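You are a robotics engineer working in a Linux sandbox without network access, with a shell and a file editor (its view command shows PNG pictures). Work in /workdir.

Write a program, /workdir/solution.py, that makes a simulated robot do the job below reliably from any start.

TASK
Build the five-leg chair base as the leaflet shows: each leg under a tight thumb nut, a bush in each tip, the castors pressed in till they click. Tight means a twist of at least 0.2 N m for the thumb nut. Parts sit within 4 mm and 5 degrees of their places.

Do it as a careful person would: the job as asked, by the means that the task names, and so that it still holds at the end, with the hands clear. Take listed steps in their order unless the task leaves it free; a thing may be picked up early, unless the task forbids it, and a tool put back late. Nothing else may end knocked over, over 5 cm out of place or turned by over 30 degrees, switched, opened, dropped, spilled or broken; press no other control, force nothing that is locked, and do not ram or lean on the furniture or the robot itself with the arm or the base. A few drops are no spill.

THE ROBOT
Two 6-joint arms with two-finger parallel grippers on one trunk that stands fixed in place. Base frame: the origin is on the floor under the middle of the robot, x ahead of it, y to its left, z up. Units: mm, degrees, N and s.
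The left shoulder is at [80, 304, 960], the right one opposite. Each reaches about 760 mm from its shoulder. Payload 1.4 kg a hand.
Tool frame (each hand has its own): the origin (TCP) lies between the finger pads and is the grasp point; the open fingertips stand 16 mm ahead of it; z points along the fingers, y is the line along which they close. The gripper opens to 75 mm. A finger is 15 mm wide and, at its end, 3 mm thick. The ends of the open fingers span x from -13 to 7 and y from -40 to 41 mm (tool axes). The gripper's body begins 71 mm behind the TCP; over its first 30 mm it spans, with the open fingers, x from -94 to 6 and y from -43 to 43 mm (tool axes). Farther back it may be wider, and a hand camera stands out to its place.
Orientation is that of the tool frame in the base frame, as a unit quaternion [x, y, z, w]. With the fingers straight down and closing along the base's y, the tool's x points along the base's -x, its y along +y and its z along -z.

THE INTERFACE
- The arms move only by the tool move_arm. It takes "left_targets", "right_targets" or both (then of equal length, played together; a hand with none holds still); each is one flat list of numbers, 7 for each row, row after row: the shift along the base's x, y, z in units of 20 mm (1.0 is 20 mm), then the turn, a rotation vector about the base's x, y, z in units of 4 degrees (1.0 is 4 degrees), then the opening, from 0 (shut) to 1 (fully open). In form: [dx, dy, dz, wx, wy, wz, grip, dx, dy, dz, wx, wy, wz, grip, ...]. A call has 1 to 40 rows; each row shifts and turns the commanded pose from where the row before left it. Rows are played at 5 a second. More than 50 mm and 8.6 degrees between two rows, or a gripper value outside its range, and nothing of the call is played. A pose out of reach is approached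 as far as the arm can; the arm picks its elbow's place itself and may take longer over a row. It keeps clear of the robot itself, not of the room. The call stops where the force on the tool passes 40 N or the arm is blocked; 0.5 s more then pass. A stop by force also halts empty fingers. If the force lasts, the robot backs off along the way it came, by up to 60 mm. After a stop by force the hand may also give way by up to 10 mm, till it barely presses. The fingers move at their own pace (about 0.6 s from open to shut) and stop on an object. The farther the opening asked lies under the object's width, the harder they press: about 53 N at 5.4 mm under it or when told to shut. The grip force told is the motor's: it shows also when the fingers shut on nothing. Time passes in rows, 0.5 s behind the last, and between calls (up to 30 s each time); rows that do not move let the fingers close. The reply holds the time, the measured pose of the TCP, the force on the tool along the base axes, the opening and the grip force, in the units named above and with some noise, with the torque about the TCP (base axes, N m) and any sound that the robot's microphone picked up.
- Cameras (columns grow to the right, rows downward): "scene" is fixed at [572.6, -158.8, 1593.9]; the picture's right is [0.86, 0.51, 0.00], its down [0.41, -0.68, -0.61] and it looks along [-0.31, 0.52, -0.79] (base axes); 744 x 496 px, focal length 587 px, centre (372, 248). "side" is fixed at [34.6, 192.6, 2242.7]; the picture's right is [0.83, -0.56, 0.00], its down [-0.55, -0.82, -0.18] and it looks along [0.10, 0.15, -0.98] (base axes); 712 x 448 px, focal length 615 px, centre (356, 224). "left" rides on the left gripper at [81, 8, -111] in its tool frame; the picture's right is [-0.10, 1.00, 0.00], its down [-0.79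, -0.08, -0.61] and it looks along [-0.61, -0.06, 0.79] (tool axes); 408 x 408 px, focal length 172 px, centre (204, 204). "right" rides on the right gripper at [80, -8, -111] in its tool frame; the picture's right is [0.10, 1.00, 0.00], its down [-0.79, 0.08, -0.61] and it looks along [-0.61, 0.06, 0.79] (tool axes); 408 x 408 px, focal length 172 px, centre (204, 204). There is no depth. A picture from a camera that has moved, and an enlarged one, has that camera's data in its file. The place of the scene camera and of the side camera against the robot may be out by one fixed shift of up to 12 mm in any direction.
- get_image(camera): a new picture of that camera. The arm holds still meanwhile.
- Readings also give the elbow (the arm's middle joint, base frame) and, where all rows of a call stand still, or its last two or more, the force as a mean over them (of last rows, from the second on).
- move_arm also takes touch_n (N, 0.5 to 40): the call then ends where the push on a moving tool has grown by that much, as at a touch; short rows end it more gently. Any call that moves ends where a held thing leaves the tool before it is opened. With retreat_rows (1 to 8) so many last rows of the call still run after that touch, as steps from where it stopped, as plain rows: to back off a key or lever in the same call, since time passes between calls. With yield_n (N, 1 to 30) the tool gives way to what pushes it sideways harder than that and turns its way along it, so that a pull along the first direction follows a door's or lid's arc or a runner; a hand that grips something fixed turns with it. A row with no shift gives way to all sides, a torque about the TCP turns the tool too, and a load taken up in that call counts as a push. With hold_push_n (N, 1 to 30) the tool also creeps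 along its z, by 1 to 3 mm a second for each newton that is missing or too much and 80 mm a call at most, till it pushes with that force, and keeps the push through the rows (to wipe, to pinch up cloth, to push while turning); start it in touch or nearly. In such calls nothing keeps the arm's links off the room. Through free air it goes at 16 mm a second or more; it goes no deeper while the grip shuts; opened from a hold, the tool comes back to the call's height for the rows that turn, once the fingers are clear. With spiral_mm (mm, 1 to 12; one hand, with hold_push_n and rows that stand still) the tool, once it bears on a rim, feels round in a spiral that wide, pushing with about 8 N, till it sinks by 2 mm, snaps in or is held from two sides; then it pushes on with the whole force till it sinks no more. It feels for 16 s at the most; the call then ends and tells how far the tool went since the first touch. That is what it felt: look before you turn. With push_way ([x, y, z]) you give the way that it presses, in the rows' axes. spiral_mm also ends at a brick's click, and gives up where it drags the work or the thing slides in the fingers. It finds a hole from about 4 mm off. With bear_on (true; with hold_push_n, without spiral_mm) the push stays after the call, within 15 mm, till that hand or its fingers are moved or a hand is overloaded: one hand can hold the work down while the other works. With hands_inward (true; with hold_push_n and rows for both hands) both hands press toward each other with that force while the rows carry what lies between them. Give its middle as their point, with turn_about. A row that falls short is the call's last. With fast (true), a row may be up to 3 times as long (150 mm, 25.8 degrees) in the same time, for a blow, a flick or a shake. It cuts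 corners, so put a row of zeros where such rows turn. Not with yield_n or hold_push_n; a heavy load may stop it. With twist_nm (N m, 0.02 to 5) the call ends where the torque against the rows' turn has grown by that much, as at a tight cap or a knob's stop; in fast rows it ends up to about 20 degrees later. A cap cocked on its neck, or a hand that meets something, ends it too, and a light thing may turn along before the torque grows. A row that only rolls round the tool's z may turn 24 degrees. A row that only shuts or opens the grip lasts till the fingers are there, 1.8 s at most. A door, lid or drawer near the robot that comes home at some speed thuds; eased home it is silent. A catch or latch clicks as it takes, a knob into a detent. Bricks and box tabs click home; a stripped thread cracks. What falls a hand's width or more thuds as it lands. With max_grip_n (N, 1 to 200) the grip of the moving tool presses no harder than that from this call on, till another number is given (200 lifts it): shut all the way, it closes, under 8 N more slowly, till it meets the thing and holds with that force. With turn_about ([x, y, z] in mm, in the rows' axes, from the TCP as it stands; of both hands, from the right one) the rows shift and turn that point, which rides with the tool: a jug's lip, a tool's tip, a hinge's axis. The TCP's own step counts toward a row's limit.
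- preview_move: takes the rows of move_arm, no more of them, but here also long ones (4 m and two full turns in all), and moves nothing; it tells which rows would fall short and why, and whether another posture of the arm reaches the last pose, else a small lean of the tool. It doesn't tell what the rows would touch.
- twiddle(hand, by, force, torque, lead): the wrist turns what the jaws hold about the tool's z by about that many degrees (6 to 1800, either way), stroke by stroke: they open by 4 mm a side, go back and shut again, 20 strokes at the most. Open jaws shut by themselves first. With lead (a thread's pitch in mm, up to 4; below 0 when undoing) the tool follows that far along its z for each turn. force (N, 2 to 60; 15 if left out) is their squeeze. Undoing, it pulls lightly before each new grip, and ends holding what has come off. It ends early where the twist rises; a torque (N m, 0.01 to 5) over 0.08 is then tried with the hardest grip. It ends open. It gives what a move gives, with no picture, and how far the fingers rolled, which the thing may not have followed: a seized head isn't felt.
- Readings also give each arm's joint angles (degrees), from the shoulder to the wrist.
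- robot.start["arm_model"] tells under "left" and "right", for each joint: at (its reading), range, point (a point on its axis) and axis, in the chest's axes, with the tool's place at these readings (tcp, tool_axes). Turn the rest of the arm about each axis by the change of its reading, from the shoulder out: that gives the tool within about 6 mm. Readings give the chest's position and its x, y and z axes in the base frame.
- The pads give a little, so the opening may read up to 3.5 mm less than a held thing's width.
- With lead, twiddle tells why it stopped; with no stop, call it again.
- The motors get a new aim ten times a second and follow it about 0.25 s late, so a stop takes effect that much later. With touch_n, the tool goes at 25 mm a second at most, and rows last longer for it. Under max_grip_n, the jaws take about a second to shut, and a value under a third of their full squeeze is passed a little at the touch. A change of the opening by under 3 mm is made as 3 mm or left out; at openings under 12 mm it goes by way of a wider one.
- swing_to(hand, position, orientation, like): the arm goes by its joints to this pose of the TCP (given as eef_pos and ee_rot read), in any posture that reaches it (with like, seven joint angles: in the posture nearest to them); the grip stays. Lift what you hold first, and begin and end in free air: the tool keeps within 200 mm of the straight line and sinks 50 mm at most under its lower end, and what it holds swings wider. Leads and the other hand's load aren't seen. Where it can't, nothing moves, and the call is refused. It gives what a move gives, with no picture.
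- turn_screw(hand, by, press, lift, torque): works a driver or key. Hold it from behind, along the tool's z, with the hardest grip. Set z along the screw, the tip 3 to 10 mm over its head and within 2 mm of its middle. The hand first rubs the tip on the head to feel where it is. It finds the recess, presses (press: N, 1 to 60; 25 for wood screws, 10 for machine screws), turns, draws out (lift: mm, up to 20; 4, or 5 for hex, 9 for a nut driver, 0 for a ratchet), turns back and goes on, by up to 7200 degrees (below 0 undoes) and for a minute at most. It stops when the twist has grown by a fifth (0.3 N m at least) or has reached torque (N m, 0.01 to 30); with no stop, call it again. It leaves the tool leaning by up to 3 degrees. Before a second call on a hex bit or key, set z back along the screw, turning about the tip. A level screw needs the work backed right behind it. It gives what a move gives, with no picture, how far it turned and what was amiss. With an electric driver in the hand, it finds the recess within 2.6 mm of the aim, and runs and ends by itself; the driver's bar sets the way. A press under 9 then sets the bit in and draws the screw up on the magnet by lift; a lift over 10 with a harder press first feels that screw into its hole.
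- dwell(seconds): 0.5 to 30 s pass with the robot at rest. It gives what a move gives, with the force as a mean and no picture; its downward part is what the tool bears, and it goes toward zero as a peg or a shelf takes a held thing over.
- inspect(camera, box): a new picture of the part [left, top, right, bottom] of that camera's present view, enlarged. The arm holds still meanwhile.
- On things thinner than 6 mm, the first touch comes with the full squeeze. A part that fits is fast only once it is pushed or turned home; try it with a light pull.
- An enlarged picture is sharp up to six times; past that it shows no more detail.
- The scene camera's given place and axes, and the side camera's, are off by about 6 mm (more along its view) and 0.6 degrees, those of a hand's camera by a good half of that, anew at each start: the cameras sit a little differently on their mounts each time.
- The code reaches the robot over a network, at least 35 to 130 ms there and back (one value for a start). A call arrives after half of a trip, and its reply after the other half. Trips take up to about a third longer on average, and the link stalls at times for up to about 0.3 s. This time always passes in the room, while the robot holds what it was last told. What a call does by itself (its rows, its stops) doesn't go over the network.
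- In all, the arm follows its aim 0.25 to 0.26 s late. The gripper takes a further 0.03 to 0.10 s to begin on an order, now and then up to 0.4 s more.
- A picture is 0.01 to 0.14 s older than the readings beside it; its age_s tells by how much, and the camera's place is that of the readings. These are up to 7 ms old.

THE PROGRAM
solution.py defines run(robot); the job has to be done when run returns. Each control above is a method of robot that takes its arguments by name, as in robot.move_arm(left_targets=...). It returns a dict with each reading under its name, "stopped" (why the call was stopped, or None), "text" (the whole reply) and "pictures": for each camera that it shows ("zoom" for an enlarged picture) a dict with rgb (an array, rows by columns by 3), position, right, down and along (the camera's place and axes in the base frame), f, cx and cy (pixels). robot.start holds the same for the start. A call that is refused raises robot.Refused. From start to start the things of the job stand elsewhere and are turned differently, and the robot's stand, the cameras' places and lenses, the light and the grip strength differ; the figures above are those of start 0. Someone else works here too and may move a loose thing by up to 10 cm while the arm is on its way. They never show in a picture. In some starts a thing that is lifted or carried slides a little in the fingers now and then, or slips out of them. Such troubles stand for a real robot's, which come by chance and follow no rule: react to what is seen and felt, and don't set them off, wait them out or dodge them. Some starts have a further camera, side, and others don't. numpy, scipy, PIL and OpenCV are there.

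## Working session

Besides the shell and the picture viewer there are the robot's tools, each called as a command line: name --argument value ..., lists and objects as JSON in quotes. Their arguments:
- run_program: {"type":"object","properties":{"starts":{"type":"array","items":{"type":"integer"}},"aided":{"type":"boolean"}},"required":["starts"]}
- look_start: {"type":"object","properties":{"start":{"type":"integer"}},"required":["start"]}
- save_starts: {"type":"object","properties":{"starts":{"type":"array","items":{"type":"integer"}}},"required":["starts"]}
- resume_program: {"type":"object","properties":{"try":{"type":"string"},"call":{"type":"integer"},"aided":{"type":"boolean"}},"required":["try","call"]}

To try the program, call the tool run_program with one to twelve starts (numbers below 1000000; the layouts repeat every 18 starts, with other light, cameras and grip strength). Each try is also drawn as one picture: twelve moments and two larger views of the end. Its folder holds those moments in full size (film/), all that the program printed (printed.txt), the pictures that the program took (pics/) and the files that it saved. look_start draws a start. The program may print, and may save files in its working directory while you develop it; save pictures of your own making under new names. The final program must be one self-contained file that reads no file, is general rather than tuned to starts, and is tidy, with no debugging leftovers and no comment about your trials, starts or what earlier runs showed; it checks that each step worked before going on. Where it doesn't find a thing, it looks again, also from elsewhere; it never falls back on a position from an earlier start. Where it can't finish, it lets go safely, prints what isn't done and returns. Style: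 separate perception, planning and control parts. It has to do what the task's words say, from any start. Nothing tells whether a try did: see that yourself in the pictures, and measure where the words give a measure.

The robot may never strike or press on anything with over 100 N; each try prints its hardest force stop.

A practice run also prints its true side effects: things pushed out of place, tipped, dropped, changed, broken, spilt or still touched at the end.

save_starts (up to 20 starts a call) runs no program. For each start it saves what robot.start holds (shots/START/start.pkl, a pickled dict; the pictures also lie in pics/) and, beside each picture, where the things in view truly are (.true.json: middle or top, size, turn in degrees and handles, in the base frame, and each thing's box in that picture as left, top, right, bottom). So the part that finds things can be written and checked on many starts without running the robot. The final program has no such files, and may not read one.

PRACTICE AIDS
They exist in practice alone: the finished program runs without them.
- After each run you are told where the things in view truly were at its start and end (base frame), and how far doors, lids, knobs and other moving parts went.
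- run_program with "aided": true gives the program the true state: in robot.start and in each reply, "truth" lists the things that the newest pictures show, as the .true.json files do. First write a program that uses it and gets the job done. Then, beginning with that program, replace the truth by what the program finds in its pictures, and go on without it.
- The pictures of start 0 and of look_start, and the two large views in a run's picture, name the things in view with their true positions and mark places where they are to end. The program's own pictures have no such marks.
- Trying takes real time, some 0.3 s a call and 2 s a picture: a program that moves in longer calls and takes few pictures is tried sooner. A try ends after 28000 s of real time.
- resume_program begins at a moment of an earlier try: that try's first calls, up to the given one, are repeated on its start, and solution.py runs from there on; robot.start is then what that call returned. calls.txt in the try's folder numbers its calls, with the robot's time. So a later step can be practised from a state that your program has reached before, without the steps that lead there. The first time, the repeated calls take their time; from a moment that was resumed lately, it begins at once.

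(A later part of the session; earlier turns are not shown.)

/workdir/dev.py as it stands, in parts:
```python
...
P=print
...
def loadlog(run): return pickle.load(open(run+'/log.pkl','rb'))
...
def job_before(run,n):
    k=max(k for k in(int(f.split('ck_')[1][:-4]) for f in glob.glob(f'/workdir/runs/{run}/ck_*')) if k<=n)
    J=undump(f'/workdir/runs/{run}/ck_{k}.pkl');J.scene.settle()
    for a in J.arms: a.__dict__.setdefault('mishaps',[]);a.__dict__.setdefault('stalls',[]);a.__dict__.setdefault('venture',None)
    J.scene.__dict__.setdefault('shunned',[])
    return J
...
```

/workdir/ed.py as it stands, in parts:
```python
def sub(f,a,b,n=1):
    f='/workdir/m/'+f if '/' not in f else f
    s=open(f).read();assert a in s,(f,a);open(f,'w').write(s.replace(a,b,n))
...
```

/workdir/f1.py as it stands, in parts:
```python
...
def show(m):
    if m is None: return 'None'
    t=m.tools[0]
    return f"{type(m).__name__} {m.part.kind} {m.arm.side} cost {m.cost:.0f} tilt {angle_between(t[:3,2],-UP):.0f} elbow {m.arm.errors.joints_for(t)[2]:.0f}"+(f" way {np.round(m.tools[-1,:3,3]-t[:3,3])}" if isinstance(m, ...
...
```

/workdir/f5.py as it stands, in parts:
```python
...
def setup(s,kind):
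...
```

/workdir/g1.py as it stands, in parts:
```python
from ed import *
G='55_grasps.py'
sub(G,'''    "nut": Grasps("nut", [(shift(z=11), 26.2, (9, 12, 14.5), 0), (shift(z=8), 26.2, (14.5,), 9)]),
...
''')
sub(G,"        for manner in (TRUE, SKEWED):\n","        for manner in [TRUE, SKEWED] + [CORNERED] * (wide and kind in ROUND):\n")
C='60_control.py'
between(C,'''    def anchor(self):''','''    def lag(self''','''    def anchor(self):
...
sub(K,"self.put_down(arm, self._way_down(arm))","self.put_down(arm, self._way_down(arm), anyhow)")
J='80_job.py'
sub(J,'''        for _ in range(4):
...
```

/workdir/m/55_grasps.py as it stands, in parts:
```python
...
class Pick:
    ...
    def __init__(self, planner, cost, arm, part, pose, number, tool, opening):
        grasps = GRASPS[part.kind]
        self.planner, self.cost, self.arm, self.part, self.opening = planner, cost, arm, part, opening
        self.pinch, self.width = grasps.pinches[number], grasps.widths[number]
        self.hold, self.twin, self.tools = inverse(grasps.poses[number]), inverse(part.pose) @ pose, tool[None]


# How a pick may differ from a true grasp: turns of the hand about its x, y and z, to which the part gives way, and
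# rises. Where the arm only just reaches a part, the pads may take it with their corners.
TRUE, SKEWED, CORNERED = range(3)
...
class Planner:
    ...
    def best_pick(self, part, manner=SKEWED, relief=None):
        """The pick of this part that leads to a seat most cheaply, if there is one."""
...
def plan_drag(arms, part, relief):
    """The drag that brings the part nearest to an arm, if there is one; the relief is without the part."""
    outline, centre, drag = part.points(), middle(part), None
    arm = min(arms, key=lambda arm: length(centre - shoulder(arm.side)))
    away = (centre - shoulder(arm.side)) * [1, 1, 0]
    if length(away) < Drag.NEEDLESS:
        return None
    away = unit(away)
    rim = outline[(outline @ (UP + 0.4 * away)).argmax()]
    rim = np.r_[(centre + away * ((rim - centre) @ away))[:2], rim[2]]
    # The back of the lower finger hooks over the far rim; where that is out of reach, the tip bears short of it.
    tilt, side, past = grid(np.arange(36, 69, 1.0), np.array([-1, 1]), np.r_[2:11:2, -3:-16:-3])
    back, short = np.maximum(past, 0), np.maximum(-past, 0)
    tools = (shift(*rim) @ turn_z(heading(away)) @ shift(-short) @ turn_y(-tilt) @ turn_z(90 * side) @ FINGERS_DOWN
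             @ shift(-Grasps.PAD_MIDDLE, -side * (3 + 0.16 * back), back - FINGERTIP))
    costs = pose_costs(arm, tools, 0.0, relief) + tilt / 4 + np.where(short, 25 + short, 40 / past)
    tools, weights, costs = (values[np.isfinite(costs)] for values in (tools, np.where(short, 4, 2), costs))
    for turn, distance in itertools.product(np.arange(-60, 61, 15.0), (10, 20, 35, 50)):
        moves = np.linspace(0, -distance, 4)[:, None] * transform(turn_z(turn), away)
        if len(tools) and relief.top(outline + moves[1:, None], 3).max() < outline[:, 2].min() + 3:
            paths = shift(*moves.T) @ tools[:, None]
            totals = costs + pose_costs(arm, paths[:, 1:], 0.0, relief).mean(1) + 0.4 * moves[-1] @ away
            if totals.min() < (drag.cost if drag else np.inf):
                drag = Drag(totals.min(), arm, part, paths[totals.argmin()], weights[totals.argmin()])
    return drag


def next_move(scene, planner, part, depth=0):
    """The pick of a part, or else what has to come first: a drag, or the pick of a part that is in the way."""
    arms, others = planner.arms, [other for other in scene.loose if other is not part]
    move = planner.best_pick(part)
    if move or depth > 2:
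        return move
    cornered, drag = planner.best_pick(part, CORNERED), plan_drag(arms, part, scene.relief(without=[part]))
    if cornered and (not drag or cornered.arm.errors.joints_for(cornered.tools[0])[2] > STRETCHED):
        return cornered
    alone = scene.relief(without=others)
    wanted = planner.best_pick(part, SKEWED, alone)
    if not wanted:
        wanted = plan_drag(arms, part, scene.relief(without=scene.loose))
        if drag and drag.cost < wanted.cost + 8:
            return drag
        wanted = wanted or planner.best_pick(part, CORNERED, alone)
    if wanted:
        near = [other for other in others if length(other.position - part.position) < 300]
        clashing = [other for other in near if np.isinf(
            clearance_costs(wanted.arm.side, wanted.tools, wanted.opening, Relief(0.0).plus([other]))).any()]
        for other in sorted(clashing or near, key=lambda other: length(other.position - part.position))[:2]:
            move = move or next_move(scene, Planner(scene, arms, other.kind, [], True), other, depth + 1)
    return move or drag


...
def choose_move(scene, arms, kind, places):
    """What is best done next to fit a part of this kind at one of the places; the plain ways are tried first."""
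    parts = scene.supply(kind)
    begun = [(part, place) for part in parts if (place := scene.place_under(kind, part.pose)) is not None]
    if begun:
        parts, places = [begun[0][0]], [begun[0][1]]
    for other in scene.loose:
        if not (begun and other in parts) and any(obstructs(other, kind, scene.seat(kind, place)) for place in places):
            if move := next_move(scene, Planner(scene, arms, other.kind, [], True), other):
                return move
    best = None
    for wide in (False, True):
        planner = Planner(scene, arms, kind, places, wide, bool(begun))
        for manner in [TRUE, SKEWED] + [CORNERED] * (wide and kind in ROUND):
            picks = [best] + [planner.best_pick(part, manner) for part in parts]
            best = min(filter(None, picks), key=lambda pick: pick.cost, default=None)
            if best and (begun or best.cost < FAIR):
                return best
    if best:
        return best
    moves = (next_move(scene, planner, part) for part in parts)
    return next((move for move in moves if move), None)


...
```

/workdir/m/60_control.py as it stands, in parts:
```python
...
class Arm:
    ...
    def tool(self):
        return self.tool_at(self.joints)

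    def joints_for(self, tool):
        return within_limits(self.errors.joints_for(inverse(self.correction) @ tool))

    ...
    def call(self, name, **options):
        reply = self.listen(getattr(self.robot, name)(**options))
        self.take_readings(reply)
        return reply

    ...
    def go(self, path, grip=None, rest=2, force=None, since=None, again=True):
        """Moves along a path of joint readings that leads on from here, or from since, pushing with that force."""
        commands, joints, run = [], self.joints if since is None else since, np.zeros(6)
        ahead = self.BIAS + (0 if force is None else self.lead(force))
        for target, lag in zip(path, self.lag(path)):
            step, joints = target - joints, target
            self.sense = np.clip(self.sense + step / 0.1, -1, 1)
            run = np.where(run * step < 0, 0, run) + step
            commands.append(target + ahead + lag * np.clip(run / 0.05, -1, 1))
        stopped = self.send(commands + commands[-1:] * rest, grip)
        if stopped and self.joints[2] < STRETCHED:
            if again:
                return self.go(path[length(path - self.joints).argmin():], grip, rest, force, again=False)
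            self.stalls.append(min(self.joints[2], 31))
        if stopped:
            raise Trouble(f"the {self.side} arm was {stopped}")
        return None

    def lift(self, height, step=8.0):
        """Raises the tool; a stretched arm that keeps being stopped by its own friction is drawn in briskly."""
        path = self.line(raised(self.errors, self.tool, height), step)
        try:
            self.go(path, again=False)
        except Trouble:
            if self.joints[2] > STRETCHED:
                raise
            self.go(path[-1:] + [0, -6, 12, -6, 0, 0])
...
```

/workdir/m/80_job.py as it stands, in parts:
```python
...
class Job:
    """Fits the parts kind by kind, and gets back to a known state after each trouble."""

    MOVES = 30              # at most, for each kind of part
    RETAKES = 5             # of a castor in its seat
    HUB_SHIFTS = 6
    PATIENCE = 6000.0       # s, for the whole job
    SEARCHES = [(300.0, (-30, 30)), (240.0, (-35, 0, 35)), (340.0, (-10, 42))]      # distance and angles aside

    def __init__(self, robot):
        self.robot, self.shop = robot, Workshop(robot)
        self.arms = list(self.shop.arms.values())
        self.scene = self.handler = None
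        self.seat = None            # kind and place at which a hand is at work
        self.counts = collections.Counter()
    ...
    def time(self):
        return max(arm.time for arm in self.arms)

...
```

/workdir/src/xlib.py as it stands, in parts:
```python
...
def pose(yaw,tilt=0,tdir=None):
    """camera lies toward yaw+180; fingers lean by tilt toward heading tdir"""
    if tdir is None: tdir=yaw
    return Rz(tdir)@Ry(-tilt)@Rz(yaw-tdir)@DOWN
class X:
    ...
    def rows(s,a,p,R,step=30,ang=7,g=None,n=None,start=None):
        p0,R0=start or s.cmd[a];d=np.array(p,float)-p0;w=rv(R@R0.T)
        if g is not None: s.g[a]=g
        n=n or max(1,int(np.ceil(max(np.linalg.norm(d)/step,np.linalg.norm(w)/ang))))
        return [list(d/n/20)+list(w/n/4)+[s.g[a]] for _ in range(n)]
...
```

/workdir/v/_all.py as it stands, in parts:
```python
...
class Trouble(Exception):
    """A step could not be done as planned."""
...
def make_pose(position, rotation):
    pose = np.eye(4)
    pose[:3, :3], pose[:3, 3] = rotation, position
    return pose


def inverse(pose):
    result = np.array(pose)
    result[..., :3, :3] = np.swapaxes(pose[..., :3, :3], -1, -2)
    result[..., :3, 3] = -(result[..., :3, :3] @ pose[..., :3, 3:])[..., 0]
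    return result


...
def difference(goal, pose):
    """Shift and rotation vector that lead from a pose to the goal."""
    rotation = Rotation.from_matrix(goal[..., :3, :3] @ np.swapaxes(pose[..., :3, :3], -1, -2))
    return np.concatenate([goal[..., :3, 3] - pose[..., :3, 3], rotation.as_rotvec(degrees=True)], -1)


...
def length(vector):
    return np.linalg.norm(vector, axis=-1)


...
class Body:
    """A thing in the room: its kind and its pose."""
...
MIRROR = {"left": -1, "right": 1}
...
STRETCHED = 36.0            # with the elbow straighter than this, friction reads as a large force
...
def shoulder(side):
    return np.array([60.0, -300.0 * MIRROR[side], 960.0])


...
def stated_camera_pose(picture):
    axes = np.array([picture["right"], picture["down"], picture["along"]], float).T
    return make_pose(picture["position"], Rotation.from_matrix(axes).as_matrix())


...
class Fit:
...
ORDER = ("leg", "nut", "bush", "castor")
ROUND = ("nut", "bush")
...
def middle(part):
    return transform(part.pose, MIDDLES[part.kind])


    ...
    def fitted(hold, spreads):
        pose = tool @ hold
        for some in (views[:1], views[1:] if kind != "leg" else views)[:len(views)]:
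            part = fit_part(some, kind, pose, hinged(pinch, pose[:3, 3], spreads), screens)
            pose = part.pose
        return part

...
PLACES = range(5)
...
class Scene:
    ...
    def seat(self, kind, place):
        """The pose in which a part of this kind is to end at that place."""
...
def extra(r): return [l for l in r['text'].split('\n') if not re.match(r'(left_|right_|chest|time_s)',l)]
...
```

View /workdir/v/a.png

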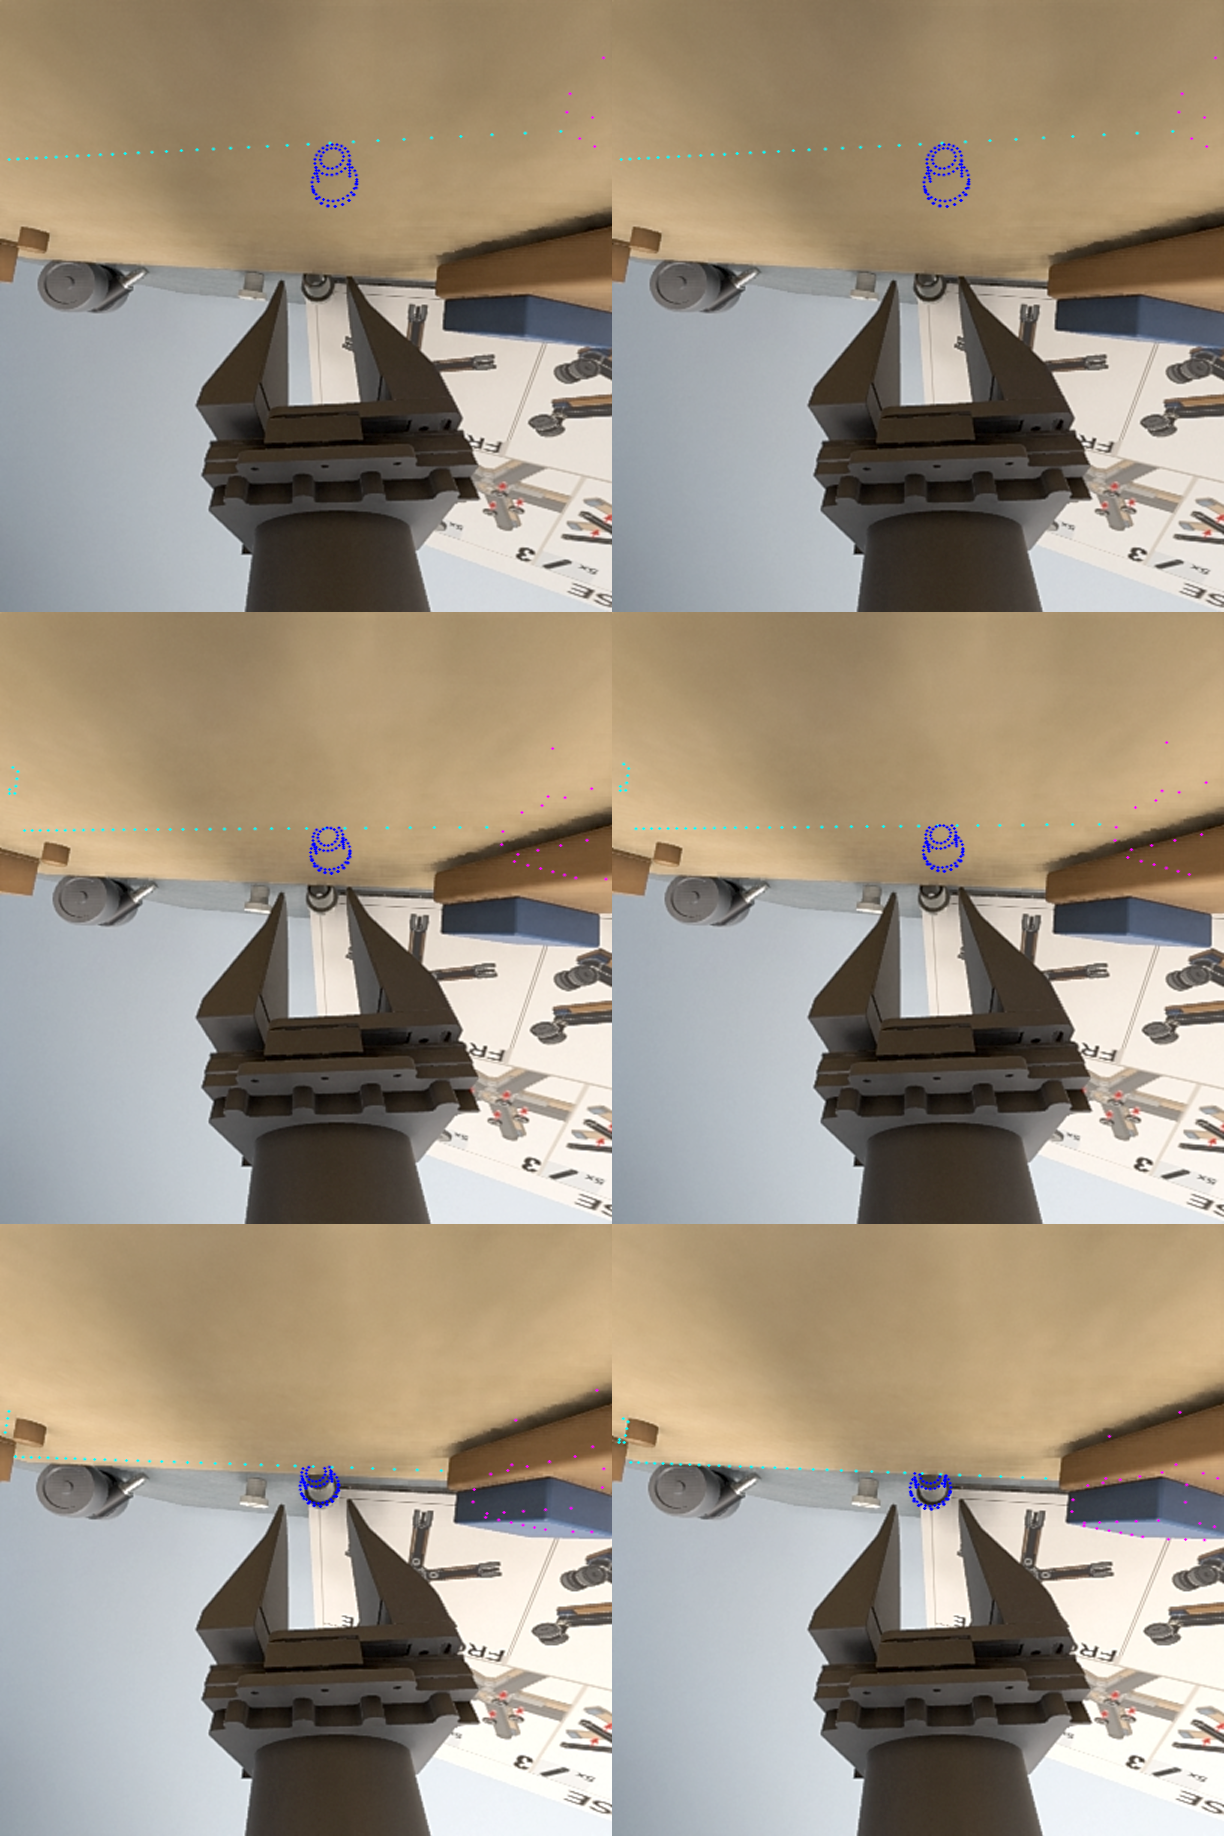

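```bash
cd /workdir; cat > g5.py <<'EOF'
from dev import *
for d in sorted(glob.glob('runs/062_start*')+glob.glob('runs/053_start*')):
    L=loadlog(d);rel={};last=None;rows=[];tot=0
    for n,(name,arg,r) in enumerate(L):
        if 'left_eef_pos' in r: last=n
        for side in MIRROR:
            if side in r.get('pictures',{}):
                q=L[last][2];T=make_pose(q[side+'_eef_pos'],Rotation.from_quat(q[side+'_ee_rot']).as_matrix())
                c=stated_camera_pose(r['pictures'][side])
                rel.setdefault(side,inverse(T)@c);tot+=1
                e=difference(c,T@rel[side])
                if length(e[:3])>1.2: rows.append((n,side,np.round(e[:3],1).tolist(),round(q[side+'_joint angles'][3]),L[last][0],last,'keys' if last==n else ''))
    P(d,tot,len(rows))
    for x in rows[:12]: P('   ',x)
L=loadlog('runs/062_start140');P(L[100][2].keys());P(L[100][2]['text']);P(L[99][2]['text']);P(np.round(np.reshape(L[99][1]['left_targets'],(-1,7)),2))
EOF
python g5.py
```

```text
runs/053_start109 190 94
    (11, 'left', [-1.9, -0.4, -0.1], 82, 'move_arm', 10, '')
    (13, 'left', [0.5, 1.1, -0.2], 62, 'move_arm', 12, '')
    (17, 'left', [-0.7, -0.7, 0.9], 69, 'move_arm', 16, '')
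    (21, 'left', [-2.1, -0.4, -0.1], 22, 'move_arm', 20, '')
    (65, 'left', [-2.8, 0.5, -0.3], 68, 'move_arm', 64, '')
    (68, 'left', [0.4, 2.0, 0.5], 68, 'move_arm', 67, '')
    (71, 'left', [-1.6, -0.6, 0.9], 82, 'move_arm', 70, '')
    (93, 'left', [-1.2, -0.1, -0.4], 75, 'move_arm', 92, '')
    (96, 'left', [-0.8, 3.0, 0.6], 75, 'move_arm', 95, '')
    (99, 'left', [0.7, 1.2, 0.7], 81, 'move_arm', 98, '')
    (102, 'left', [0.6, 1.7, -0.1], 87, 'move_arm', 101, '')
    (105, 'left', [-2.4, -0.1, -0.3], 66, 'move_arm', 104, '')
runs/053_start111 213 92
    (11, 'left', [-1.2, -1.3, 0.1], 83, 'move_arm', 10, '')
    (21, 'left', [-1.4, -1.3, 0.3], 57, 'move_arm', 20, '')
    (65, 'left', [-2.2, -0.6, 0.0], 72, 'move_arm', 64, '')
    (68, 'left', [-0.3, 1.2, 0.5], 72, 'move_arm', 67, '')
    (71, 'left', [-1.8, -1.0, 0.3], 73, 'move_arm', 70, '')
    (74, 'left', [-0.6, -1.3, 0.6], 69, 'move_arm', 73, '')
    (93, 'left', [-1.3, -1.1, 0.0], 51, 'move_arm', 92, '')
    (96, 'left', [-1.0, 1.7, 0.4], 53, 'move_arm', 95, '')
    (105, 'left', [-1.9, -1.0, -0.1], 70, 'move_arm', 104, '')
    (108, 'left', [-0.9, 1.5, 0.4], 70, 'move_arm', 107, '')
    (135, 'left', [-0.8, 1.8, 0.0], 84, 'move_arm', 134, '')
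    (140, 'left', [-0.9, 1.4, 0.1], 83, 'move_arm', 139, '')
runs/053_start112 234 113
    (11, 'left', [-1.6, -0.2, 0.2], 84, 'move_arm', 10, '')
    (21, 'left', [-1.7, -0.2, 0.1], 58, 'move_arm', 20, '')
    (23, 'left', [-0.5, -0.2, 1.2], 60, 'move_arm', 22, '')
    (65, 'left', [-2.6, 0.6, -0.3], 73, 'move_arm', 64, '')
    (68, 'left', [-0.1, 1.7, 0.6], 74, 'move_arm', 67, '')
    (71, 'left', [-1.5, -0.4, 0.4], 70, 'move_arm', 70, '')
    (93, 'left', [-1.9, -0.4, -0.4], 56, 'move_arm', 92, '')
    (96, 'left', [-0.5, 2.3, 0.5], 56, 'move_arm', 95, '')
    (102, 'left', [0.4, 1.3, 0.4], 80, 'move_arm', 101, '')
    (105, 'left', [-2.1, -0.2, -0.1], 73, 'move_arm', 104, '')
    (108, 'left', [-0.2, 1.8, 0.3], 72, 'move_arm', 107, '')
    (137, 'left', [-0.4, 2.1, -0.1], 68, 'move_arm', 136, '')
runs/053_start113 196 84
    (11, 'left', [0.5, 1.7, -0.2], 86, 'move_arm', 10, '')
    (21, 'left', [1.1, 1.6, 0.0], 60, 'move_arm', 20, '')
    (65, 'left', [2.3, 1.6, 0.1], 65, 'move_arm', 64, '')
    (68, 'left', [1.2, -1.3, -0.2], 67, 'move_arm', 67, '')
    (71, 'left', [0.6, 1.3, -0.5], 83, 'move_arm', 70, '')
    (93, 'left', [0.8, 1.6, 0.0], 74, 'move_arm', 92, '')
    (96, 'left', [2.3, -1.3, 0.1], 74, 'move_arm', 95, '')
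    (105, 'left', [1.9, 1.8, 0.1], 64, 'move_arm', 104, '')
    (108, 'left', [1.9, -1.3, -0.2], 65, 'move_arm', 107, '')
    (144, 'left', [1.4, 1.9, 0.2], 70, 'move_arm', 143, '')
    (149, 'left', [1.4, 2.3, 0.3], 70, 'move_arm', 148, '')
    (154, 'left', [1.8, -1.3, -0.0], 105, 'move_arm', 153, '')
runs/053_start115 267 177
    (11, 'left', [1.0, 1.8, 0.0], 86, 'move_arm', 10, '')
    (13, 'left', [0.7, -1.1, -0.4], 77, 'move_arm', 12, '')
    (21, 'left', [1.3, 1.9, -0.1], 60, 'move_arm', 20, '')
    (23, 'left', [0.6, 0.5, -1.8], 62, 'move_arm', 22, '')
    (65, 'left', [3.5, 1.9, -0.3], 55, 'move_arm', 64, '')
    (68, 'left', [2.0, -2.3, -0.2], 56, 'move_arm', 67, '')
    (71, 'left', [0.6, 1.1, -0.5], 80, 'move_arm', 70, '')
    (74, 'left', [0.4, 1.3, -0.5], 79, 'move_arm', 73, '')
    (82, 'right', [0.9, 1.1, 0.3], 64, 'move_arm', 81, '')
    (93, 'left', [1.7, 2.4, -0.2], 73, 'move_arm', 92, '')
    (96, 'left', [3.2, -1.7, 0.2], 73, 'move_arm', 95, '')
    (99, 'left', [0.8, -1.6, -1.0], 68, 'move_arm', 98, '')
runs/053_start117 180 89
    (11, 'left', [-2.1, 1.2, -0.2], 85, 'move_arm', 10, '')
    (13, 'left', [1.5, 0.5, 0.3], 77, 'move_arm', 12, '')
    (17, 'left', [-1.3, 0.1, 1.2], 85, 'move_arm', 16, '')
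    (21, 'left', [-2.2, 1.4, -0.4], 59, 'move_arm', 20, '')
    (65, 'left', [-1.5, 2.6, -0.9], 72, 'move_arm', 64, '')
    (68, 'left', [1.9, 1.2, 1.4], 70, 'move_arm', 67, '')
    (71, 'left', [-1.7, 0.6, 0.7], 69, 'move_arm', 70, '')
    (93, 'left', [-1.4, 1.5, -0.7], 53, 'move_arm', 92, '')
    (96, 'left', [1.9, 3.1, 1.1], 51, 'move_arm', 95, '')
    (99, 'left', [1.1, 0.1, 0.7], 78, 'move_arm', 98, '')
    (102, 'left', [1.7, 0.6, -0.3], 77, 'move_arm', 101, '')
    (105, 'left', [-2.0, 1.7, -0.8], 70, 'move_arm', 104, '')
runs/053_start119 206 90
    (11, 'left', [-1.9, 0.6, 0.2], 80, 'move_arm', 10, '')
    (17, 'left', [-1.4, 0.0, 1.2], 79, 'move_arm', 16, '')
    (21, 'left', [-2.3, 0.9, 0.1], 50, 'move_arm', 20, '')
    (65, 'left', [-2.4, 1.7, -0.8], 72, 'move_arm', 64, '')
    (68, 'left', [0.8, 1.7, 1.1], 71, 'move_arm', 67, '')
    (71, 'left', [-2.4, 0.9, 0.1], 72, 'move_arm', 70, '')
    (74, 'left', [-1.5, -0.0, 0.1], 69, 'move_arm', 73, '')
    (93, 'left', [-2.1, 0.9, -0.4], 52, 'move_arm', 92, '')
    (96, 'left', [0.7, 3.4, 1.0], 50, 'move_arm', 95, '')
    (99, 'left', [0.4, 0.9, 0.8], 79, 'move_arm', 98, '')
    (102, 'left', [0.9, 2.1, 0.2], 82, 'move_arm', 101, '')
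    (105, 'left', [-2.3, 1.1, -0.1], 70, 'move_arm', 104, '')
runs/053_start120 195 99
    (11, 'left', [-1.9, -0.7, 0.3], 80, 'move_arm', 10, '')
    (13, 'left', [0.6, 1.1, 0.4], 72, 'move_arm', 12, '')
    (17, 'left', [-0.6, -0.6, 1.1], 79, 'move_arm', 16, '')
    (21, 'left', [-1.9, -0.4, 0.3], 52, 'move_arm', 20, '')
    (23, 'left', [-0.6, -1.1, 0.8], 55, 'move_arm', 22, '')
    (65, 'left', [-2.5, 0.2, 0.0], 48, 'move_arm', 64, '')
    (68, 'left', [0.4, 1.8, 0.9], 47, 'move_arm', 67, '')
    (71, 'left', [-1.5, -0.7, 0.9], 71, 'move_arm', 70, '')
    (74, 'left', [-1.2, -0.8, 0.0], 72, 'move_arm', 73, '')
    (93, 'left', [-1.7, -0.9, -0.3], 58, 'move_arm', 92, '')
    (96, 'left', [-0.5, 2.6, 0.4], 57, 'move_arm', 95, '')
    (105, 'left', [-2.3, -0.3, -0.2], 74, 'move_arm', 104, '')
runs/053_start123 206 92
    (11, 'left', [-1.8, 0.2, 0.2], 76, 'move_arm', 10, '')
    (13, 'left', [1.0, 1.0, -0.1], 65, 'move_arm', 12, '')
    (17, 'left', [-0.9, 0.1, 1.0], 73, 'move_arm', 16, '')
    (21, 'left', [-1.8, 0.9, -0.0], 32, 'move_arm', 20, '')
    (65, 'left', [-1.7, 1.7, -0.5], 62, 'move_arm', 64, '')
    (68, 'left', [1.1, 1.5, 0.7], 60, 'move_arm', 67, '')
    (93, 'left', [-1.5, 0.6, -0.5], 70, 'move_arm', 92, '')
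    (96, 'left', [1.0, 2.7, 0.8], 69, 'move_arm', 95, '')
    (102, 'left', [1.1, 2.2, 0.2], 91, 'move_arm', 101, '')
    (105, 'left', [-1.8, 1.1, -0.7], 58, 'move_arm', 104, '')
    (108, 'left', [0.6, 2.6, 0.5], 58, 'move_arm', 107, '')
    (145, 'left', [0.8, 2.5, -0.3], 79, 'move_arm', 144, '')
runs/062_start132 52 11
    (11, 'left', [0.3, -1.6, -0.3], 81, 'move_arm', 10, '')
    (13, 'left', [-0.9, 0.8, 0.2], 75, 'move_arm', 12, '')
    (17, 'left', [0.6, -1.0, 0.1], 78, 'move_arm', 16, '')
    (21, 'left', [0.3, -2.1, 0.0], 54, 'move_arm', 20, '')
    (61, 'left', [-0.5, -2.6, 0.5], 51, 'move_arm', 60, '')
    (64, 'left', [-1.2, 0.3, -0.6], 50, 'move_arm', 63, '')
    (67, 'left', [0.2, -2.0, -0.1], 81, 'move_arm', 66, '')
    (70, 'left', [0.9, -0.6, 0.5], 80, 'move_arm', 69, '')
    (89, 'left', [0.2, -2.3, 0.6], 69, 'move_arm', 88, '')
    (92, 'left', [-1.7, 0.2, -0.4], 68, 'move_arm', 91, '')
    (124, 'right', [0.4, -1.2, -0.3], 68, 'move_arm', 123, '')
runs/062_start136 53 6
    (11, 'left', [-0.4, 1.5, -0.3], 90, 'move_arm', 10, '')
    (21, 'left', [-0.1, 1.5, -0.2], 69, 'move_arm', 20, '')
    (61, 'left', [0.8, 1.7, -0.3], 59, 'move_arm', 60, '')
    (64, 'left', [1.6, -0.6, 0.4], 59, 'move_arm', 63, '')
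    (89, 'left', [0.8, 1.7, -0.5], 47, 'move_arm', 88, '')
    (92, 'left', [1.7, 0.2, 0.2], 48, 'move_arm', 91, '')
runs/062_start139 52 12
    (11, 'left', [-1.7, -1.5, -0.2], 79, 'move_arm', 10, '')
    (17, 'left', [-0.5, -1.1, 0.7], 76, 'move_arm', 16, '')
    (21, 'left', [-1.5, -1.7, -0.3], 49, 'move_arm', 20, '')
    (23, 'left', [-0.3, -0.9, 1.0], 52, 'move_arm', 22, '')
    (61, 'left', [-2.7, -1.5, 0.1], 64, 'move_arm', 60, '')
    (64, 'left', [-0.7, 1.5, 0.5], 63, 'move_arm', 63, '')
    (67, 'left', [-0.8, -1.4, 0.5], 80, 'move_arm', 66, '')
    (70, 'left', [-0.5, -1.2, 0.4], 84, 'move_arm', 69, '')
    (89, 'left', [-2.5, -1.7, 0.3], 62, 'move_arm', 88, '')
    (92, 'left', [-1.6, 2.2, 0.3], 61, 'move_arm', 91, '')
    (95, 'left', [-1.1, -1.8, 0.3], 95, 'move_arm', 94, '')
    (185, 'right', [0.6, 0.1, 1.8], 32, 'move_arm', 184, '')
runs/062_start140 47 18
    (11, 'left', [1.9, -0.1, 0.4], 90, 'move_arm', 10, '')
    (21, 'left', [2.1, -0.6, 0.4], 68, 'move_arm', 20, '')
    (60, 'left', [2.5, -0.9, 0.5], 46, 'move_arm', 59, '')
    (63, 'left', [-0.1, -1.5, -0.0], 47, 'move_arm', 62, '')
    (66, 'left', [1.6, 0.1, -0.2], 72, 'move_arm', 65, '')
    (88, 'left', [2.1, -0.3, 0.7], 74, 'move_arm', 87, '')
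    (91, 'left', [-0.1, -1.7, -0.4], 75, 'move_arm', 90, '')
    (100, 'left', [-1.2, 0.8, -5.0], 28, 'move_arm', 99, '')
    (130, 'left', [-1.4, 0.6, -3.7], 28, 'move_arm', 129, '')
    (142, 'left', [2.3, -0.8, 0.9], 57, 'move_arm', 141, '')
    (145, 'left', [0.2, -1.4, -0.3], 56, 'move_arm', 144, '')
    (152, 'left', [2.1, -1.2, 0.6], 49, 'move_arm', 151, '')
runs/062_start142 43 9
    (11, 'left', [-1.8, 1.3, -0.0], 85, 'move_arm', 10, '')
    (13, 'left', [1.5, 0.2, 0.6], 74, 'move_arm', 12, '')
    (17, 'left', [-1.2, 0.1, 1.0], 83, 'move_arm', 16, '')
    (59, 'left', [-1.0, 2.3, -0.9], 63, 'move_arm', 58, '')
    (62, 'left', [2.4, 1.6, 1.3], 63, 'move_arm', 61, '')
    (65, 'left', [-1.4, -0.1, 0.7], 62, 'move_arm', 64, '')
    (87, 'left', [-2.0, 1.9, -0.8], 68, 'move_arm', 86, '')
    (90, 'left', [2.6, 1.8, 1.7], 68, 'move_arm', 89, '')
    (154, 'right', [0.3, 1.0, 0.6], 122, 'move_arm', 153, '')
dict_keys(['stopped', 'text', 'taken', 'truth', 'pictures'])
taken
time_s: 267.7
left_eef_pos: [712.8, -10.0, 842.7]
left_ee_rot: [0.082, 0.855, -0.145, 0.492]
left_contact_force: [-14.8, 6.0, 2.7]
left_mean force: [-12.4, 5.71, 3.93]
left_moment: [-0.05, -0.14, 0.03]
left_grip_width: 35.0
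left_finger_force: 0.0
left_joint angles: [25.3, 79.3, 0.0, 27.7, 11.4, 93.1, 12.6]
left_elbow: [313.1, 179.8, 1009.1]
right_eef_pos: [184.7, -493.2, 1006.0]
right_ee_rot: [0.463, 0.885, -0.033, 0.047]
right_contact_force: [1.0, -1.0, 0.6]
right_mean force: [0.94, -1.06, 0.68]
right_moment: [-0.05, -0.06, 0.03]
right_grip_width: 75.0
right_finger_force: 0.1
right_joint angles: [-56.3, -5.4, 0.0, 103.0, 75.8, 90.8, -1.1]
right_elbow: [57.1, -296.1, 1222.9]
left joints allow a turn about the tool's z of: [130.0, -100.0]
chest position: [0.1, 0.0, 960.0]
chest axes: [[1.0, 0.0, 0.0], [0.0, 1.0, 0.0], [0.0, 0.0, 1.0]]
[[ 1.04 -0.66 -0.25 -0.38 -0.13 -0.22  0.46]
 [ 1.04 -0.65 -0.3  -0.37 -0.14 -0.23  0.46]
 [ 1.82 -1.07 -0.38 -0.64 -0.58 -0.26  0.46]
 [ 1.78 -1.03 -0.48 -0.62 -0.6  -0.28  0.46]
 [ 1.74 -0.99 -0.56 -0.6  -0.62 -0.3   0.46]
 [ 1.68 -0.93 -0.64 -0.57 -0.64 -0.31  0.46]
 [ 1.6  -0.86 -0.72 -0.55 -0.66 -0.33  0.46]
 [ 1.51 -0.8  -0.78 -0.52 -0.68 -0.34  0.46]
 [ 1.41 -0.73 -0.84 -0.5  -0.7  -0.35  0.46]
 [ 1.29 -0.66 -0.88 -0.48 -0.72 -0.36  0.46]
 [ 1.16 -0.57 -0.91 -0.45 -0.74 -0.36  0.46]
 [ 1.02 -0.49 -0.93 -0.43 -0.76 -0.37  0.46]
 [ 0.87 -0.41 -0.94 -0.4  -0.78 -0.37  0.46]
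 [ 0.72 -0.32 -0.93 -0.37 -0.81 -0.38  0.46]
 [-0.    0.    0.   -0.    0.   -0.    0.46]
 [-0.02 -0.11 -0.18 -0.03 -0.    0.15  0.46]
 [-0.   -0.    0.   -0.    0.    0.    0.46]
 [-0.   -0.    0.   -0.    0.    0.    0.46]]
```

```bash
cd /workdir; cat > g6.py <<'EOF'
from dev import *
L=loadlog('runs/062_start140')
for n in (99,100,101,102,103,127,128,129,130,131,132,157,158,159,160,161,162):
    name,arg,r=L[n]
    if 'left_eef_pos' in r: P(n,name,r['time_s'],r['left_eef_pos'],r['left_joint angles'],r['left_contact_force'],r['stopped'],extra(r)[:3])
    else:
        p=list(r['pictures'].values())[0];P(n,name,np.round(p['position'],1),np.round(p['along'],3),p.get('age_s'),r.get('taken'))
EOF
python g6.py; ls runs/062_start140/pics | grep left | tr '\n' ' '
```

```text
99 move_arm 267.7 [712.8, -10.0, 842.7] [25.3, 79.3, 0.0, 27.7, 11.4, 93.1, 12.6] [-14.8, 6.0, 2.7] None ["left joints allow a turn about the tool's z of: [130.0, -100.0]"]
100 get_image [582.8  33.6 820.4] [ 0.94 -0.32  0.15] 0.034 
101 inspect [580.1  34.7 817.2] [ 0.94 -0.32  0.13] 0.018 None
102 swing_to 269.5 [707.4, -8.3, 825.9] [25.4, 80.7, 0.0, 26.9, 13.1, 93.1, 12.5] [6.5, -3.0, -1.5] None []
103 move_arm 270.8 [704.2, -6.9, 813.3] [25.4, 81.4, 0.0, 27.5, 13.2, 93.1, 12.6] [11.7, -5.6, -3.4] None ["left joints allow a turn about the tool's z of: [130.0, -100.0]"]
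127 move_arm 368.2 [178.5, 513.7, 1007.9] [-58.8, -4.0, 0.0, 101.3, 74.3, 91.1, -7.8] [1.6, -0.3, -0.2] None ["right joints allow a turn about the tool's z of: [120.0, -120.0]"]
128 swing_to 369.0 [179.5, 513.7, 1007.7] [-58.6, -4.0, 0.0, 101.3, 74.2, 91.2, -7.7] [-2.1, -2.9, -2.7] None []
129 move_arm 375.9 [700.3, -7.0, 814.5] [25.6, 80.8, 0.0, 27.6, 14.7, 92.9, 12.1] [-26.9, 12.5, 3.2] None ["left joints allow a turn about the tool's z of: [130.0, -100.0]"]
130 get_image [569.7  38.2 804.6] [ 0.94 -0.33  0.07] 0.043 
131 inspect [560.   42.2 785.3] [ 0.94 -0.33  0.01] 0.043 None
132 swing_to 378.4 [699.4, -7.6, 811.9] [25.6, 80.6, 0.0, 28.6, 13.9, 92.9, 12.0] [-10.7, 5.4, 0.3] None []
157 move_arm 480.7 [687.6, 1.5, 782.3] [25.4, 82.3, 0.0, 28.6, 17.2, 93.1, 13.1] [-6.3, 2.3, -1.9] stopped in row 17 (left hand): the force on the tool passed its limit at 40 N (the readings are from after the stop); the commanded pose is now the measured one ["left joints allow a turn about the tool's z of: [130.0, -100.0]", 'stops so far: 1, the hardest at 40 N', 'stopped in row 17 (left hand): the force on the tool passed its limit at 40 N (the readings are from after the stop); the commanded pose is now the measured one']
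158 swing_to 481.6 [692.6, -1.3, 793.6] [25.4, 82.0, 0.0, 27.7, 16.6, 93.1, 13.1] [1.3, -1.4, -0.2] None ['stops so far: 1, the hardest at 40 N']
159 move_arm 483.2 [698.0, -3.8, 800.1] [25.4, 81.6, 0.0, 28.4, 14.3, 93.0, 13.0] [10.9, -4.9, -2.8] None ["left joints allow a turn about the tool's z of: [130.0, -100.0]", 'stops so far: 1, the hardest at 40 N']
160 get_image [569.2  38.6 796.4] [ 0.95 -0.32  0.06] 0.019 
161 inspect [569.3  38.6 796.5] [ 0.95 -0.32  0.06] 0.04 None
162 swing_to 485.3 [698.7, -5.3, 803.7] [25.4, 81.7, 0.0, 27.7, 14.5, 93.0, 13.0] [9.7, -4.9, -1.5] None ['stops so far: 1, the hardest at 40 N']
000_left.json 000_left.png 011_left.json 011_left.png 014_left.json 014_left.png 017_left.json 017_left.png 019_left.json 019_left.png 022_left.json 022_left.png 025_left.json 025_left.png 028_left.json 028_left.png 030_left.json 030_left.png 033_left.json 033_left.png 076_left.json 076_left.png 079_left.json 079_left.png 083_left.json 083_left.png 086_left.json 086_left.png 108_left.json 108_left.png 112_left.json 112_left.png 115_left.json 115_left.png 118_left.json 118_left.png 122_left.json 122_left.png 155_left.json 155_left.png 168_left.json 168_left.png 171_left.json 171_left.png 179_left.json 179_left.png 182_left.json 182_left.png 188_left.json 188_left.png 200_left.json 200_left.png 203_left.json 203_left.png 211_left.json 211_left.png 214_left.json 214_left.png 
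```

```bash
cd /workdir; cat > g7.py <<'EOF'
from dev import *
rows=[]
for d in sorted(glob.glob('runs/062_start*')+glob.glob('runs/05[13]_start*')+glob.glob('runs/044_start*')+glob.glob('runs/038_start*')):
    try: L=loadlog(d)
    except Exception: continue
    last=None
    for n,(name,arg,r) in enumerate(L[:-1]):
        if 'left_eef_pos' in r: last=n
        if name=='get_image' and arg['camera'] in MIRROR and L[n+1][0]=='inspect' and L[n+1][1]['camera']==arg['camera'] and 'pictures' in L[n+1][2]:
            s=arg['camera'];a=np.array(r['pictures'][s]['position']);b=np.array(L[n+1][2]['pictures']['zoom']['position'])
            q=L[last][2][s+'_joint angles'];rows.append((d[5:],n,s,length(a-b),q))
el=np.array([r[4][3] for r in rows]);mv=np.array([r[3] for r in rows])
for lo,hi in ((0,26),(26,28),(28,30),(30,33),(33,36),(36,42),(42,50),(50,200)):
    k=(el>=lo)&(el<hi);P(lo,hi,k.sum(),(mv[k]>.5).sum(),(mv[k]>2).sum())
for r in rows:
    if r[3]>.8: P(r[0],r[1],r[2],round(r[3],1),r[4])
EOF
python g7.py
```

```text
0 26 12 2 1
26 28 12 6 4
28 30 16 1 0
30 33 33 5 3
33 36 52 2 0
36 42 195 7 2
42 50 387 6 0
50 200 4529 51 0
044_start57 481 left 1.1 [15.5, 52.4, 0.0, 60.0, 58.0, 84.8, -18.8]
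044_start57 656 left 0.8 [35.0, 69.7, 0.0, 35.7, 73.6, 88.0, 110.2]
044_start57 1151 right 1.6 [22.5, 87.9, 0.0, 36.2, -10.8, 93.5, -88.0]
044_start59 1172 left 1.7 [-15.4, 27.2, 0.0, 95.7, 60.6, 108.9, 93.8]
044_start60 504 left 1.4 [2.5, 47.7, 0.0, 70.4, 61.3, 89.0, 86.5]
044_start61 930 right 1.9 [18.7, 80.8, 0.0, 27.4, 17.7, 83.2, 25.7]
044_start61 1208 left 1.1 [-5.2, 54.3, 0.0, 47.7, 48.9, 104.7, 29.7]
044_start61 1357 left 2.2 [25.6, 73.3, 0.0, 31.8, 24.7, 107.2, 43.4]
044_start64 62 left 0.8 [21.6, 36.0, 0.0, 59.3, 54.8, 84.6, -90.5]
044_start64 928 left 3.1 [-18.6, 66.9, 0.0, 41.5, 57.5, 59.7, 107.1]
044_start68 858 left 0.8 [22.0, 83.3, 0.0, 28.6, 13.8, 89.6, 85.6]
044_start68 888 left 3.4 [21.9, 83.9, 0.0, 27.3, 15.4, 89.7, 85.6]
044_start68 903 left 2.1 [21.9, 82.9, 0.0, 26.0, 13.1, 90.0, 85.5]
051_start72 1037 left 0.9 [-101.0, 42.4, 0.0, 65.2, 70.5, 92.9, 55.6]
051_start72 1125 left 0.8 [-72.3, 51.4, 0.0, 52.4, 45.4, 97.5, 10.4]
051_start74 891 right 1.1 [21.6, 80.3, 0.0, 26.8, 26.8, 124.1, 44.6]
051_start78 538 left 0.9 [-29.8, 57.1, 0.0, 53.3, 41.8, 61.7, -97.6]
051_start78 818 left 0.9 [-27.5, 25.3, 0.0, 81.0, 68.1, 68.7, -23.4]
051_start78 1705 left 1.1 [-7.3, 24.7, 0.0, 108.5, 46.6, 88.8, 81.6]
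051_start80 612 left 0.8 [37.6, 56.8, 0.0, 60.3, 63.1, 89.7, 82.4]
051_start82 339 left 0.9 [-34.8, 18.4, 0.0, 122.3, 36.7, 79.2, -96.3]
051_start86 85 right 0.8 [32.0, 4.8, 0.0, 96.4, 72.4, 109.1, 26.4]
051_start86 909 right 1.0 [54.0, 54.2, 0.0, 54.3, 67.9, 89.0, -101.6]
051_start86 1037 left 0.8 [17.2, 38.7, 0.0, 60.3, 56.2, 101.8, 86.5]
051_start86 1081 right 0.8 [34.2, 29.7, 0.0, 85.9, 70.8, 117.8, 33.7]
051_start88 650 right 0.9 [19.7, 63.0, 0.0, 47.9, 48.8, 85.9, -11.9]
051_start89 196 left 0.9 [10.3, 28.1, 0.0, 101.8, 51.2, 89.0, 100.4]
051_start89 977 left 0.8 [-16.0, 52.4, 0.0, 57.8, 59.4, 99.9, 36.5]
051_start89 1203 right 11.8 [76.6, 67.3, 0.0, 19.7, 75.1, 104.4, 50.4]
053_start111 105 left 0.9 [2.5, 29.5, 0.0, 70.3, 54.9, 84.3, -88.7]
053_start111 513 left 1.2 [34.9, 70.7, 0.0, 32.4, 76.5, 88.0, 110.6]
053_start111 1098 left 0.9 [54.8, 64.8, 0.0, 43.6, 86.4, 93.9, -18.9]
053_start111 1128 left 0.9 [-6.0, 54.7, 0.0, 57.6, 37.5, 90.8, 1.1]
053_start112 661 right 1.6 [25.8, 86.5, 0.0, 36.0, -4.5, 95.4, -82.8]
053_start112 772 left 1.1 [-3.0, 48.6, 0.0, 50.5, 60.7, 71.2, -96.9]
053_start113 667 right 2.1 [18.4, 76.4, 0.0, 37.8, 14.7, 91.8, 2.4]
053_start119 757 right 18.7 [19.5, 80.4, 0.0, 31.2, 13.3, 92.7, 1.4]
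053_start120 806 right 0.9 [25.0, 58.7, 0.0, 54.5, 65.1, 89.2, 7.8]
053_start120 1090 right 0.9 [58.1, 66.4, 0.0, 37.9, 83.4, 91.7, -21.5]
053_start123 1206 left 1.2 [51.0, 49.2, 0.0, 67.5, 64.7, 93.2, 48.3]
062_start139 185 right 3.1 [16.6, 79.2, 0.0, 31.6, 18.2, 91.6, 9.7]
062_start140 100 left 4.3 [25.3, 79.3, 0.0, 27.7, 11.4, 93.1, 12.6]
062_start140 130 left 22.0 [25.6, 80.8, 0.0, 27.6, 14.7, 92.9, 12.1]
```

```bash
cd /workdir; cat > g8.py <<'EOF'
from ed import *
G='55_grasps.py'
sub(G,"        for manner in [TRUE, SKEWED] + [CORNERED] * (wide and kind in ROUND):\n","        for manner in (TRUE, SKEWED):\n")
sub(G,'''    if best:
        return best
    moves =''','''    if best:
        picks = [planner.best_pick(part, CORNERED) for part in parts if kind in ROUND]
        return min([best] + [pick for pick in picks if pick and pick.is_steady()], key=lambda pick: pick.cost)
    moves =''')
sub(G,"    if cornered and (not drag or cornered.arm.errors.joints_for(cornered.tools[0])[2] > STRETCHED):","    if cornered and (cornered.is_steady() or not drag):")
sub(G,'''inverse(part.pose) @ pose, tool[None]
''','''inverse(part.pose) @ pose, tool[None]

    def is_steady(self):
        return self.arm.errors.joints_for(self.tools[0])[2] > STRETCHED - 4
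''')
sub(G,'''    tools, weights, costs = (values[np.isfinite(costs)] for values in (tools, np.where(short, 4, 2), costs))
''','''    failures = sum(length(mishap[:3, 3] - centre) < 50 for mishap in arm.mishaps)
    weights = np.where(short, 4, 2) + 1.5 * (failures % 4)
    tools, weights, costs = (values[np.isfinite(costs)] for values in (tools, weights, costs))
''')
C='60_control.py'
sub(C,'''        if stopped:
            raise Trouble(f"the {self.side} arm was {stopped}")
        return None
''','''        if stopped:
            raise Trouble(f"the {self.side} arm was {stopped}")
        return self.settle() if rest else None

    def settle(self):
        """Waits for a stretched arm, which may sway after a move, to come to rest."""
        for _ in range(10 * (self.joints[2] < STRETCHED)):
            before = self.joints
            self.call("dwell", seconds=0.5)
            if abs(self.joints - before).max() < 0.15:
                return
''')
sub('80_job.py',"PATIENCE = 6000.0","PATIENCE = 5200.0")
EOF
python g8.py; python build.py; cat > g9.py <<'EOF'
from f1 import *
import f5
for s,kind in ((140,'bush'),(136,'bush'),(132,'nut'),(139,'nut')):
    J,S,part=f5.setup(s,kind)
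    S.loose=[p for p in S.loose if p is part or p.kind!=kind]
    t=time.time();m=f5.choose_move(S,J.arms,kind,[0])
    P(s,kind,np.round(middle(part)),np.round(part.pose[:3,2],1),show(m),getattr(m,'width',None),round(time.time()-t,1))
for run,n in (('062_start140',98),('062_start136',121),('062_start136',154),('062_start132',125),('062_start132',188),('062_start132',500),('062_start136',500)):
    J=job_before(run,n);S=J.scene
    dist=lambda p:min(length((middle(p)-shoulder(s))[:2]) for s in MIRROR)
    for part in [p for p in S.loose if p.kind in ROUND and dist(p)>660]:
        S.supply=lambda k:[part];S.fitted.clear()
        for pl in PLACES:
            for kd in ORDER[:ORDER.index(part.kind)]: S.fitted[kd,pl]=Body(kd,S.seat(kd,pl))
        t=time.time();m=choose_move(S,J.arms,part.kind,[0,1])
        P(run,n,part.kind,np.round(middle(part)),np.round(part.pose[:3,2],1),'->',show(m),getattr(m,'weight',''),m and np.round(middle(m.part)),round(time.time()-t,1))
EOF
python g9.py
```

```text
140 bush [720. -31. 753.] [ 0.9 -0.4  0.2] Pick bush right cost 54 tilt 52 elbow 31 24.1 6.8
136 bush [ 718. -106.  743.] [ 0. -0. -1.] Pick bush right cost 55 tilt 50 elbow 33 16.7 6.3
132 nut [695. -64. 747.] [ 0. -0. -1.] Pick nut right cost 72 tilt 50 elbow 46 26.2 8.3
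139 nut [710. -69. 754.] [0. 0. 1.] Pick nut right cost 44 tilt 50 elbow 35 26.2 9.2
062_start140 98 bush [756. -65. 760.] [0. 0. 1.] -> Pick bush right cost 47 tilt 60 elbow 40  [756. -65. 760.] 7.4
062_start140 98 bush [733.  -1. 753.] [ 1.  -0.1  0.2] -> Drag bush right cost 18 tilt 58 elbow 39 way [ -5. -50.   0.] 2.0 [733.  -1. 753.] 8.1
062_start136 121 nut [695.  17. 760.] [0. 0. 1.] -> Pick nut left cost 18 tilt 50 elbow 48  [695.  17. 760.] 1.2
062_start136 121 bush [765. -83. 759.] [0. 0. 1.] -> Drag bush right cost 51 tilt 60 elbow 33 way [-23. -44.   0.] 4.0 [765. -83. 759.] 6.5
062_start136 154 nut [696.  17. 760.] [0. 0. 1.] -> Pick nut left cost 18 tilt 50 elbow 48  [696.  17. 760.] 1.2
062_start136 154 bush [782. -89. 753.] [ 0.9 -0.3  0.2] -> Drag bush right cost 51 tilt 61 elbow 34 way [-35. -36.   0.] 5.5 [782. -89. 753.] 5.6
062_start132 125 nut [735. -46. 753.] [0. 0. 1.] -> Drag nut right cost 59 tilt 59 elbow 35 way [-35.  -3.   0.] 4.0 [735. -46. 753.] 10.5
062_start132 188 nut [737. -51. 755.] [-0.9  0.4  0.1] -> Pick bush right cost 11 tilt 40 elbow 54  [ 646. -159.  770.] 11.5
062_start132 500 nut [737. -51. 755.] [-0.9  0.4  0.1] -> Drag nut right cost 50 tilt 61 elbow 32 way [-34.   6.   0.] 5.5 [737. -51. 755.] 7.8
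062_start136 500 nut [695.  17. 760.] [0. 0. 1.] -> Pick nut left cost 17 tilt 50 elbow 48  [695.  17. 760.] 1.2
062_start136 500 bush [781. -94. 753.] [ 0.9 -0.4  0.2] -> Drag bush right cost 57 tilt 61 elbow 36 way [-35. -36.   0.] 8.5 [781. -94. 753.] 5.8
```

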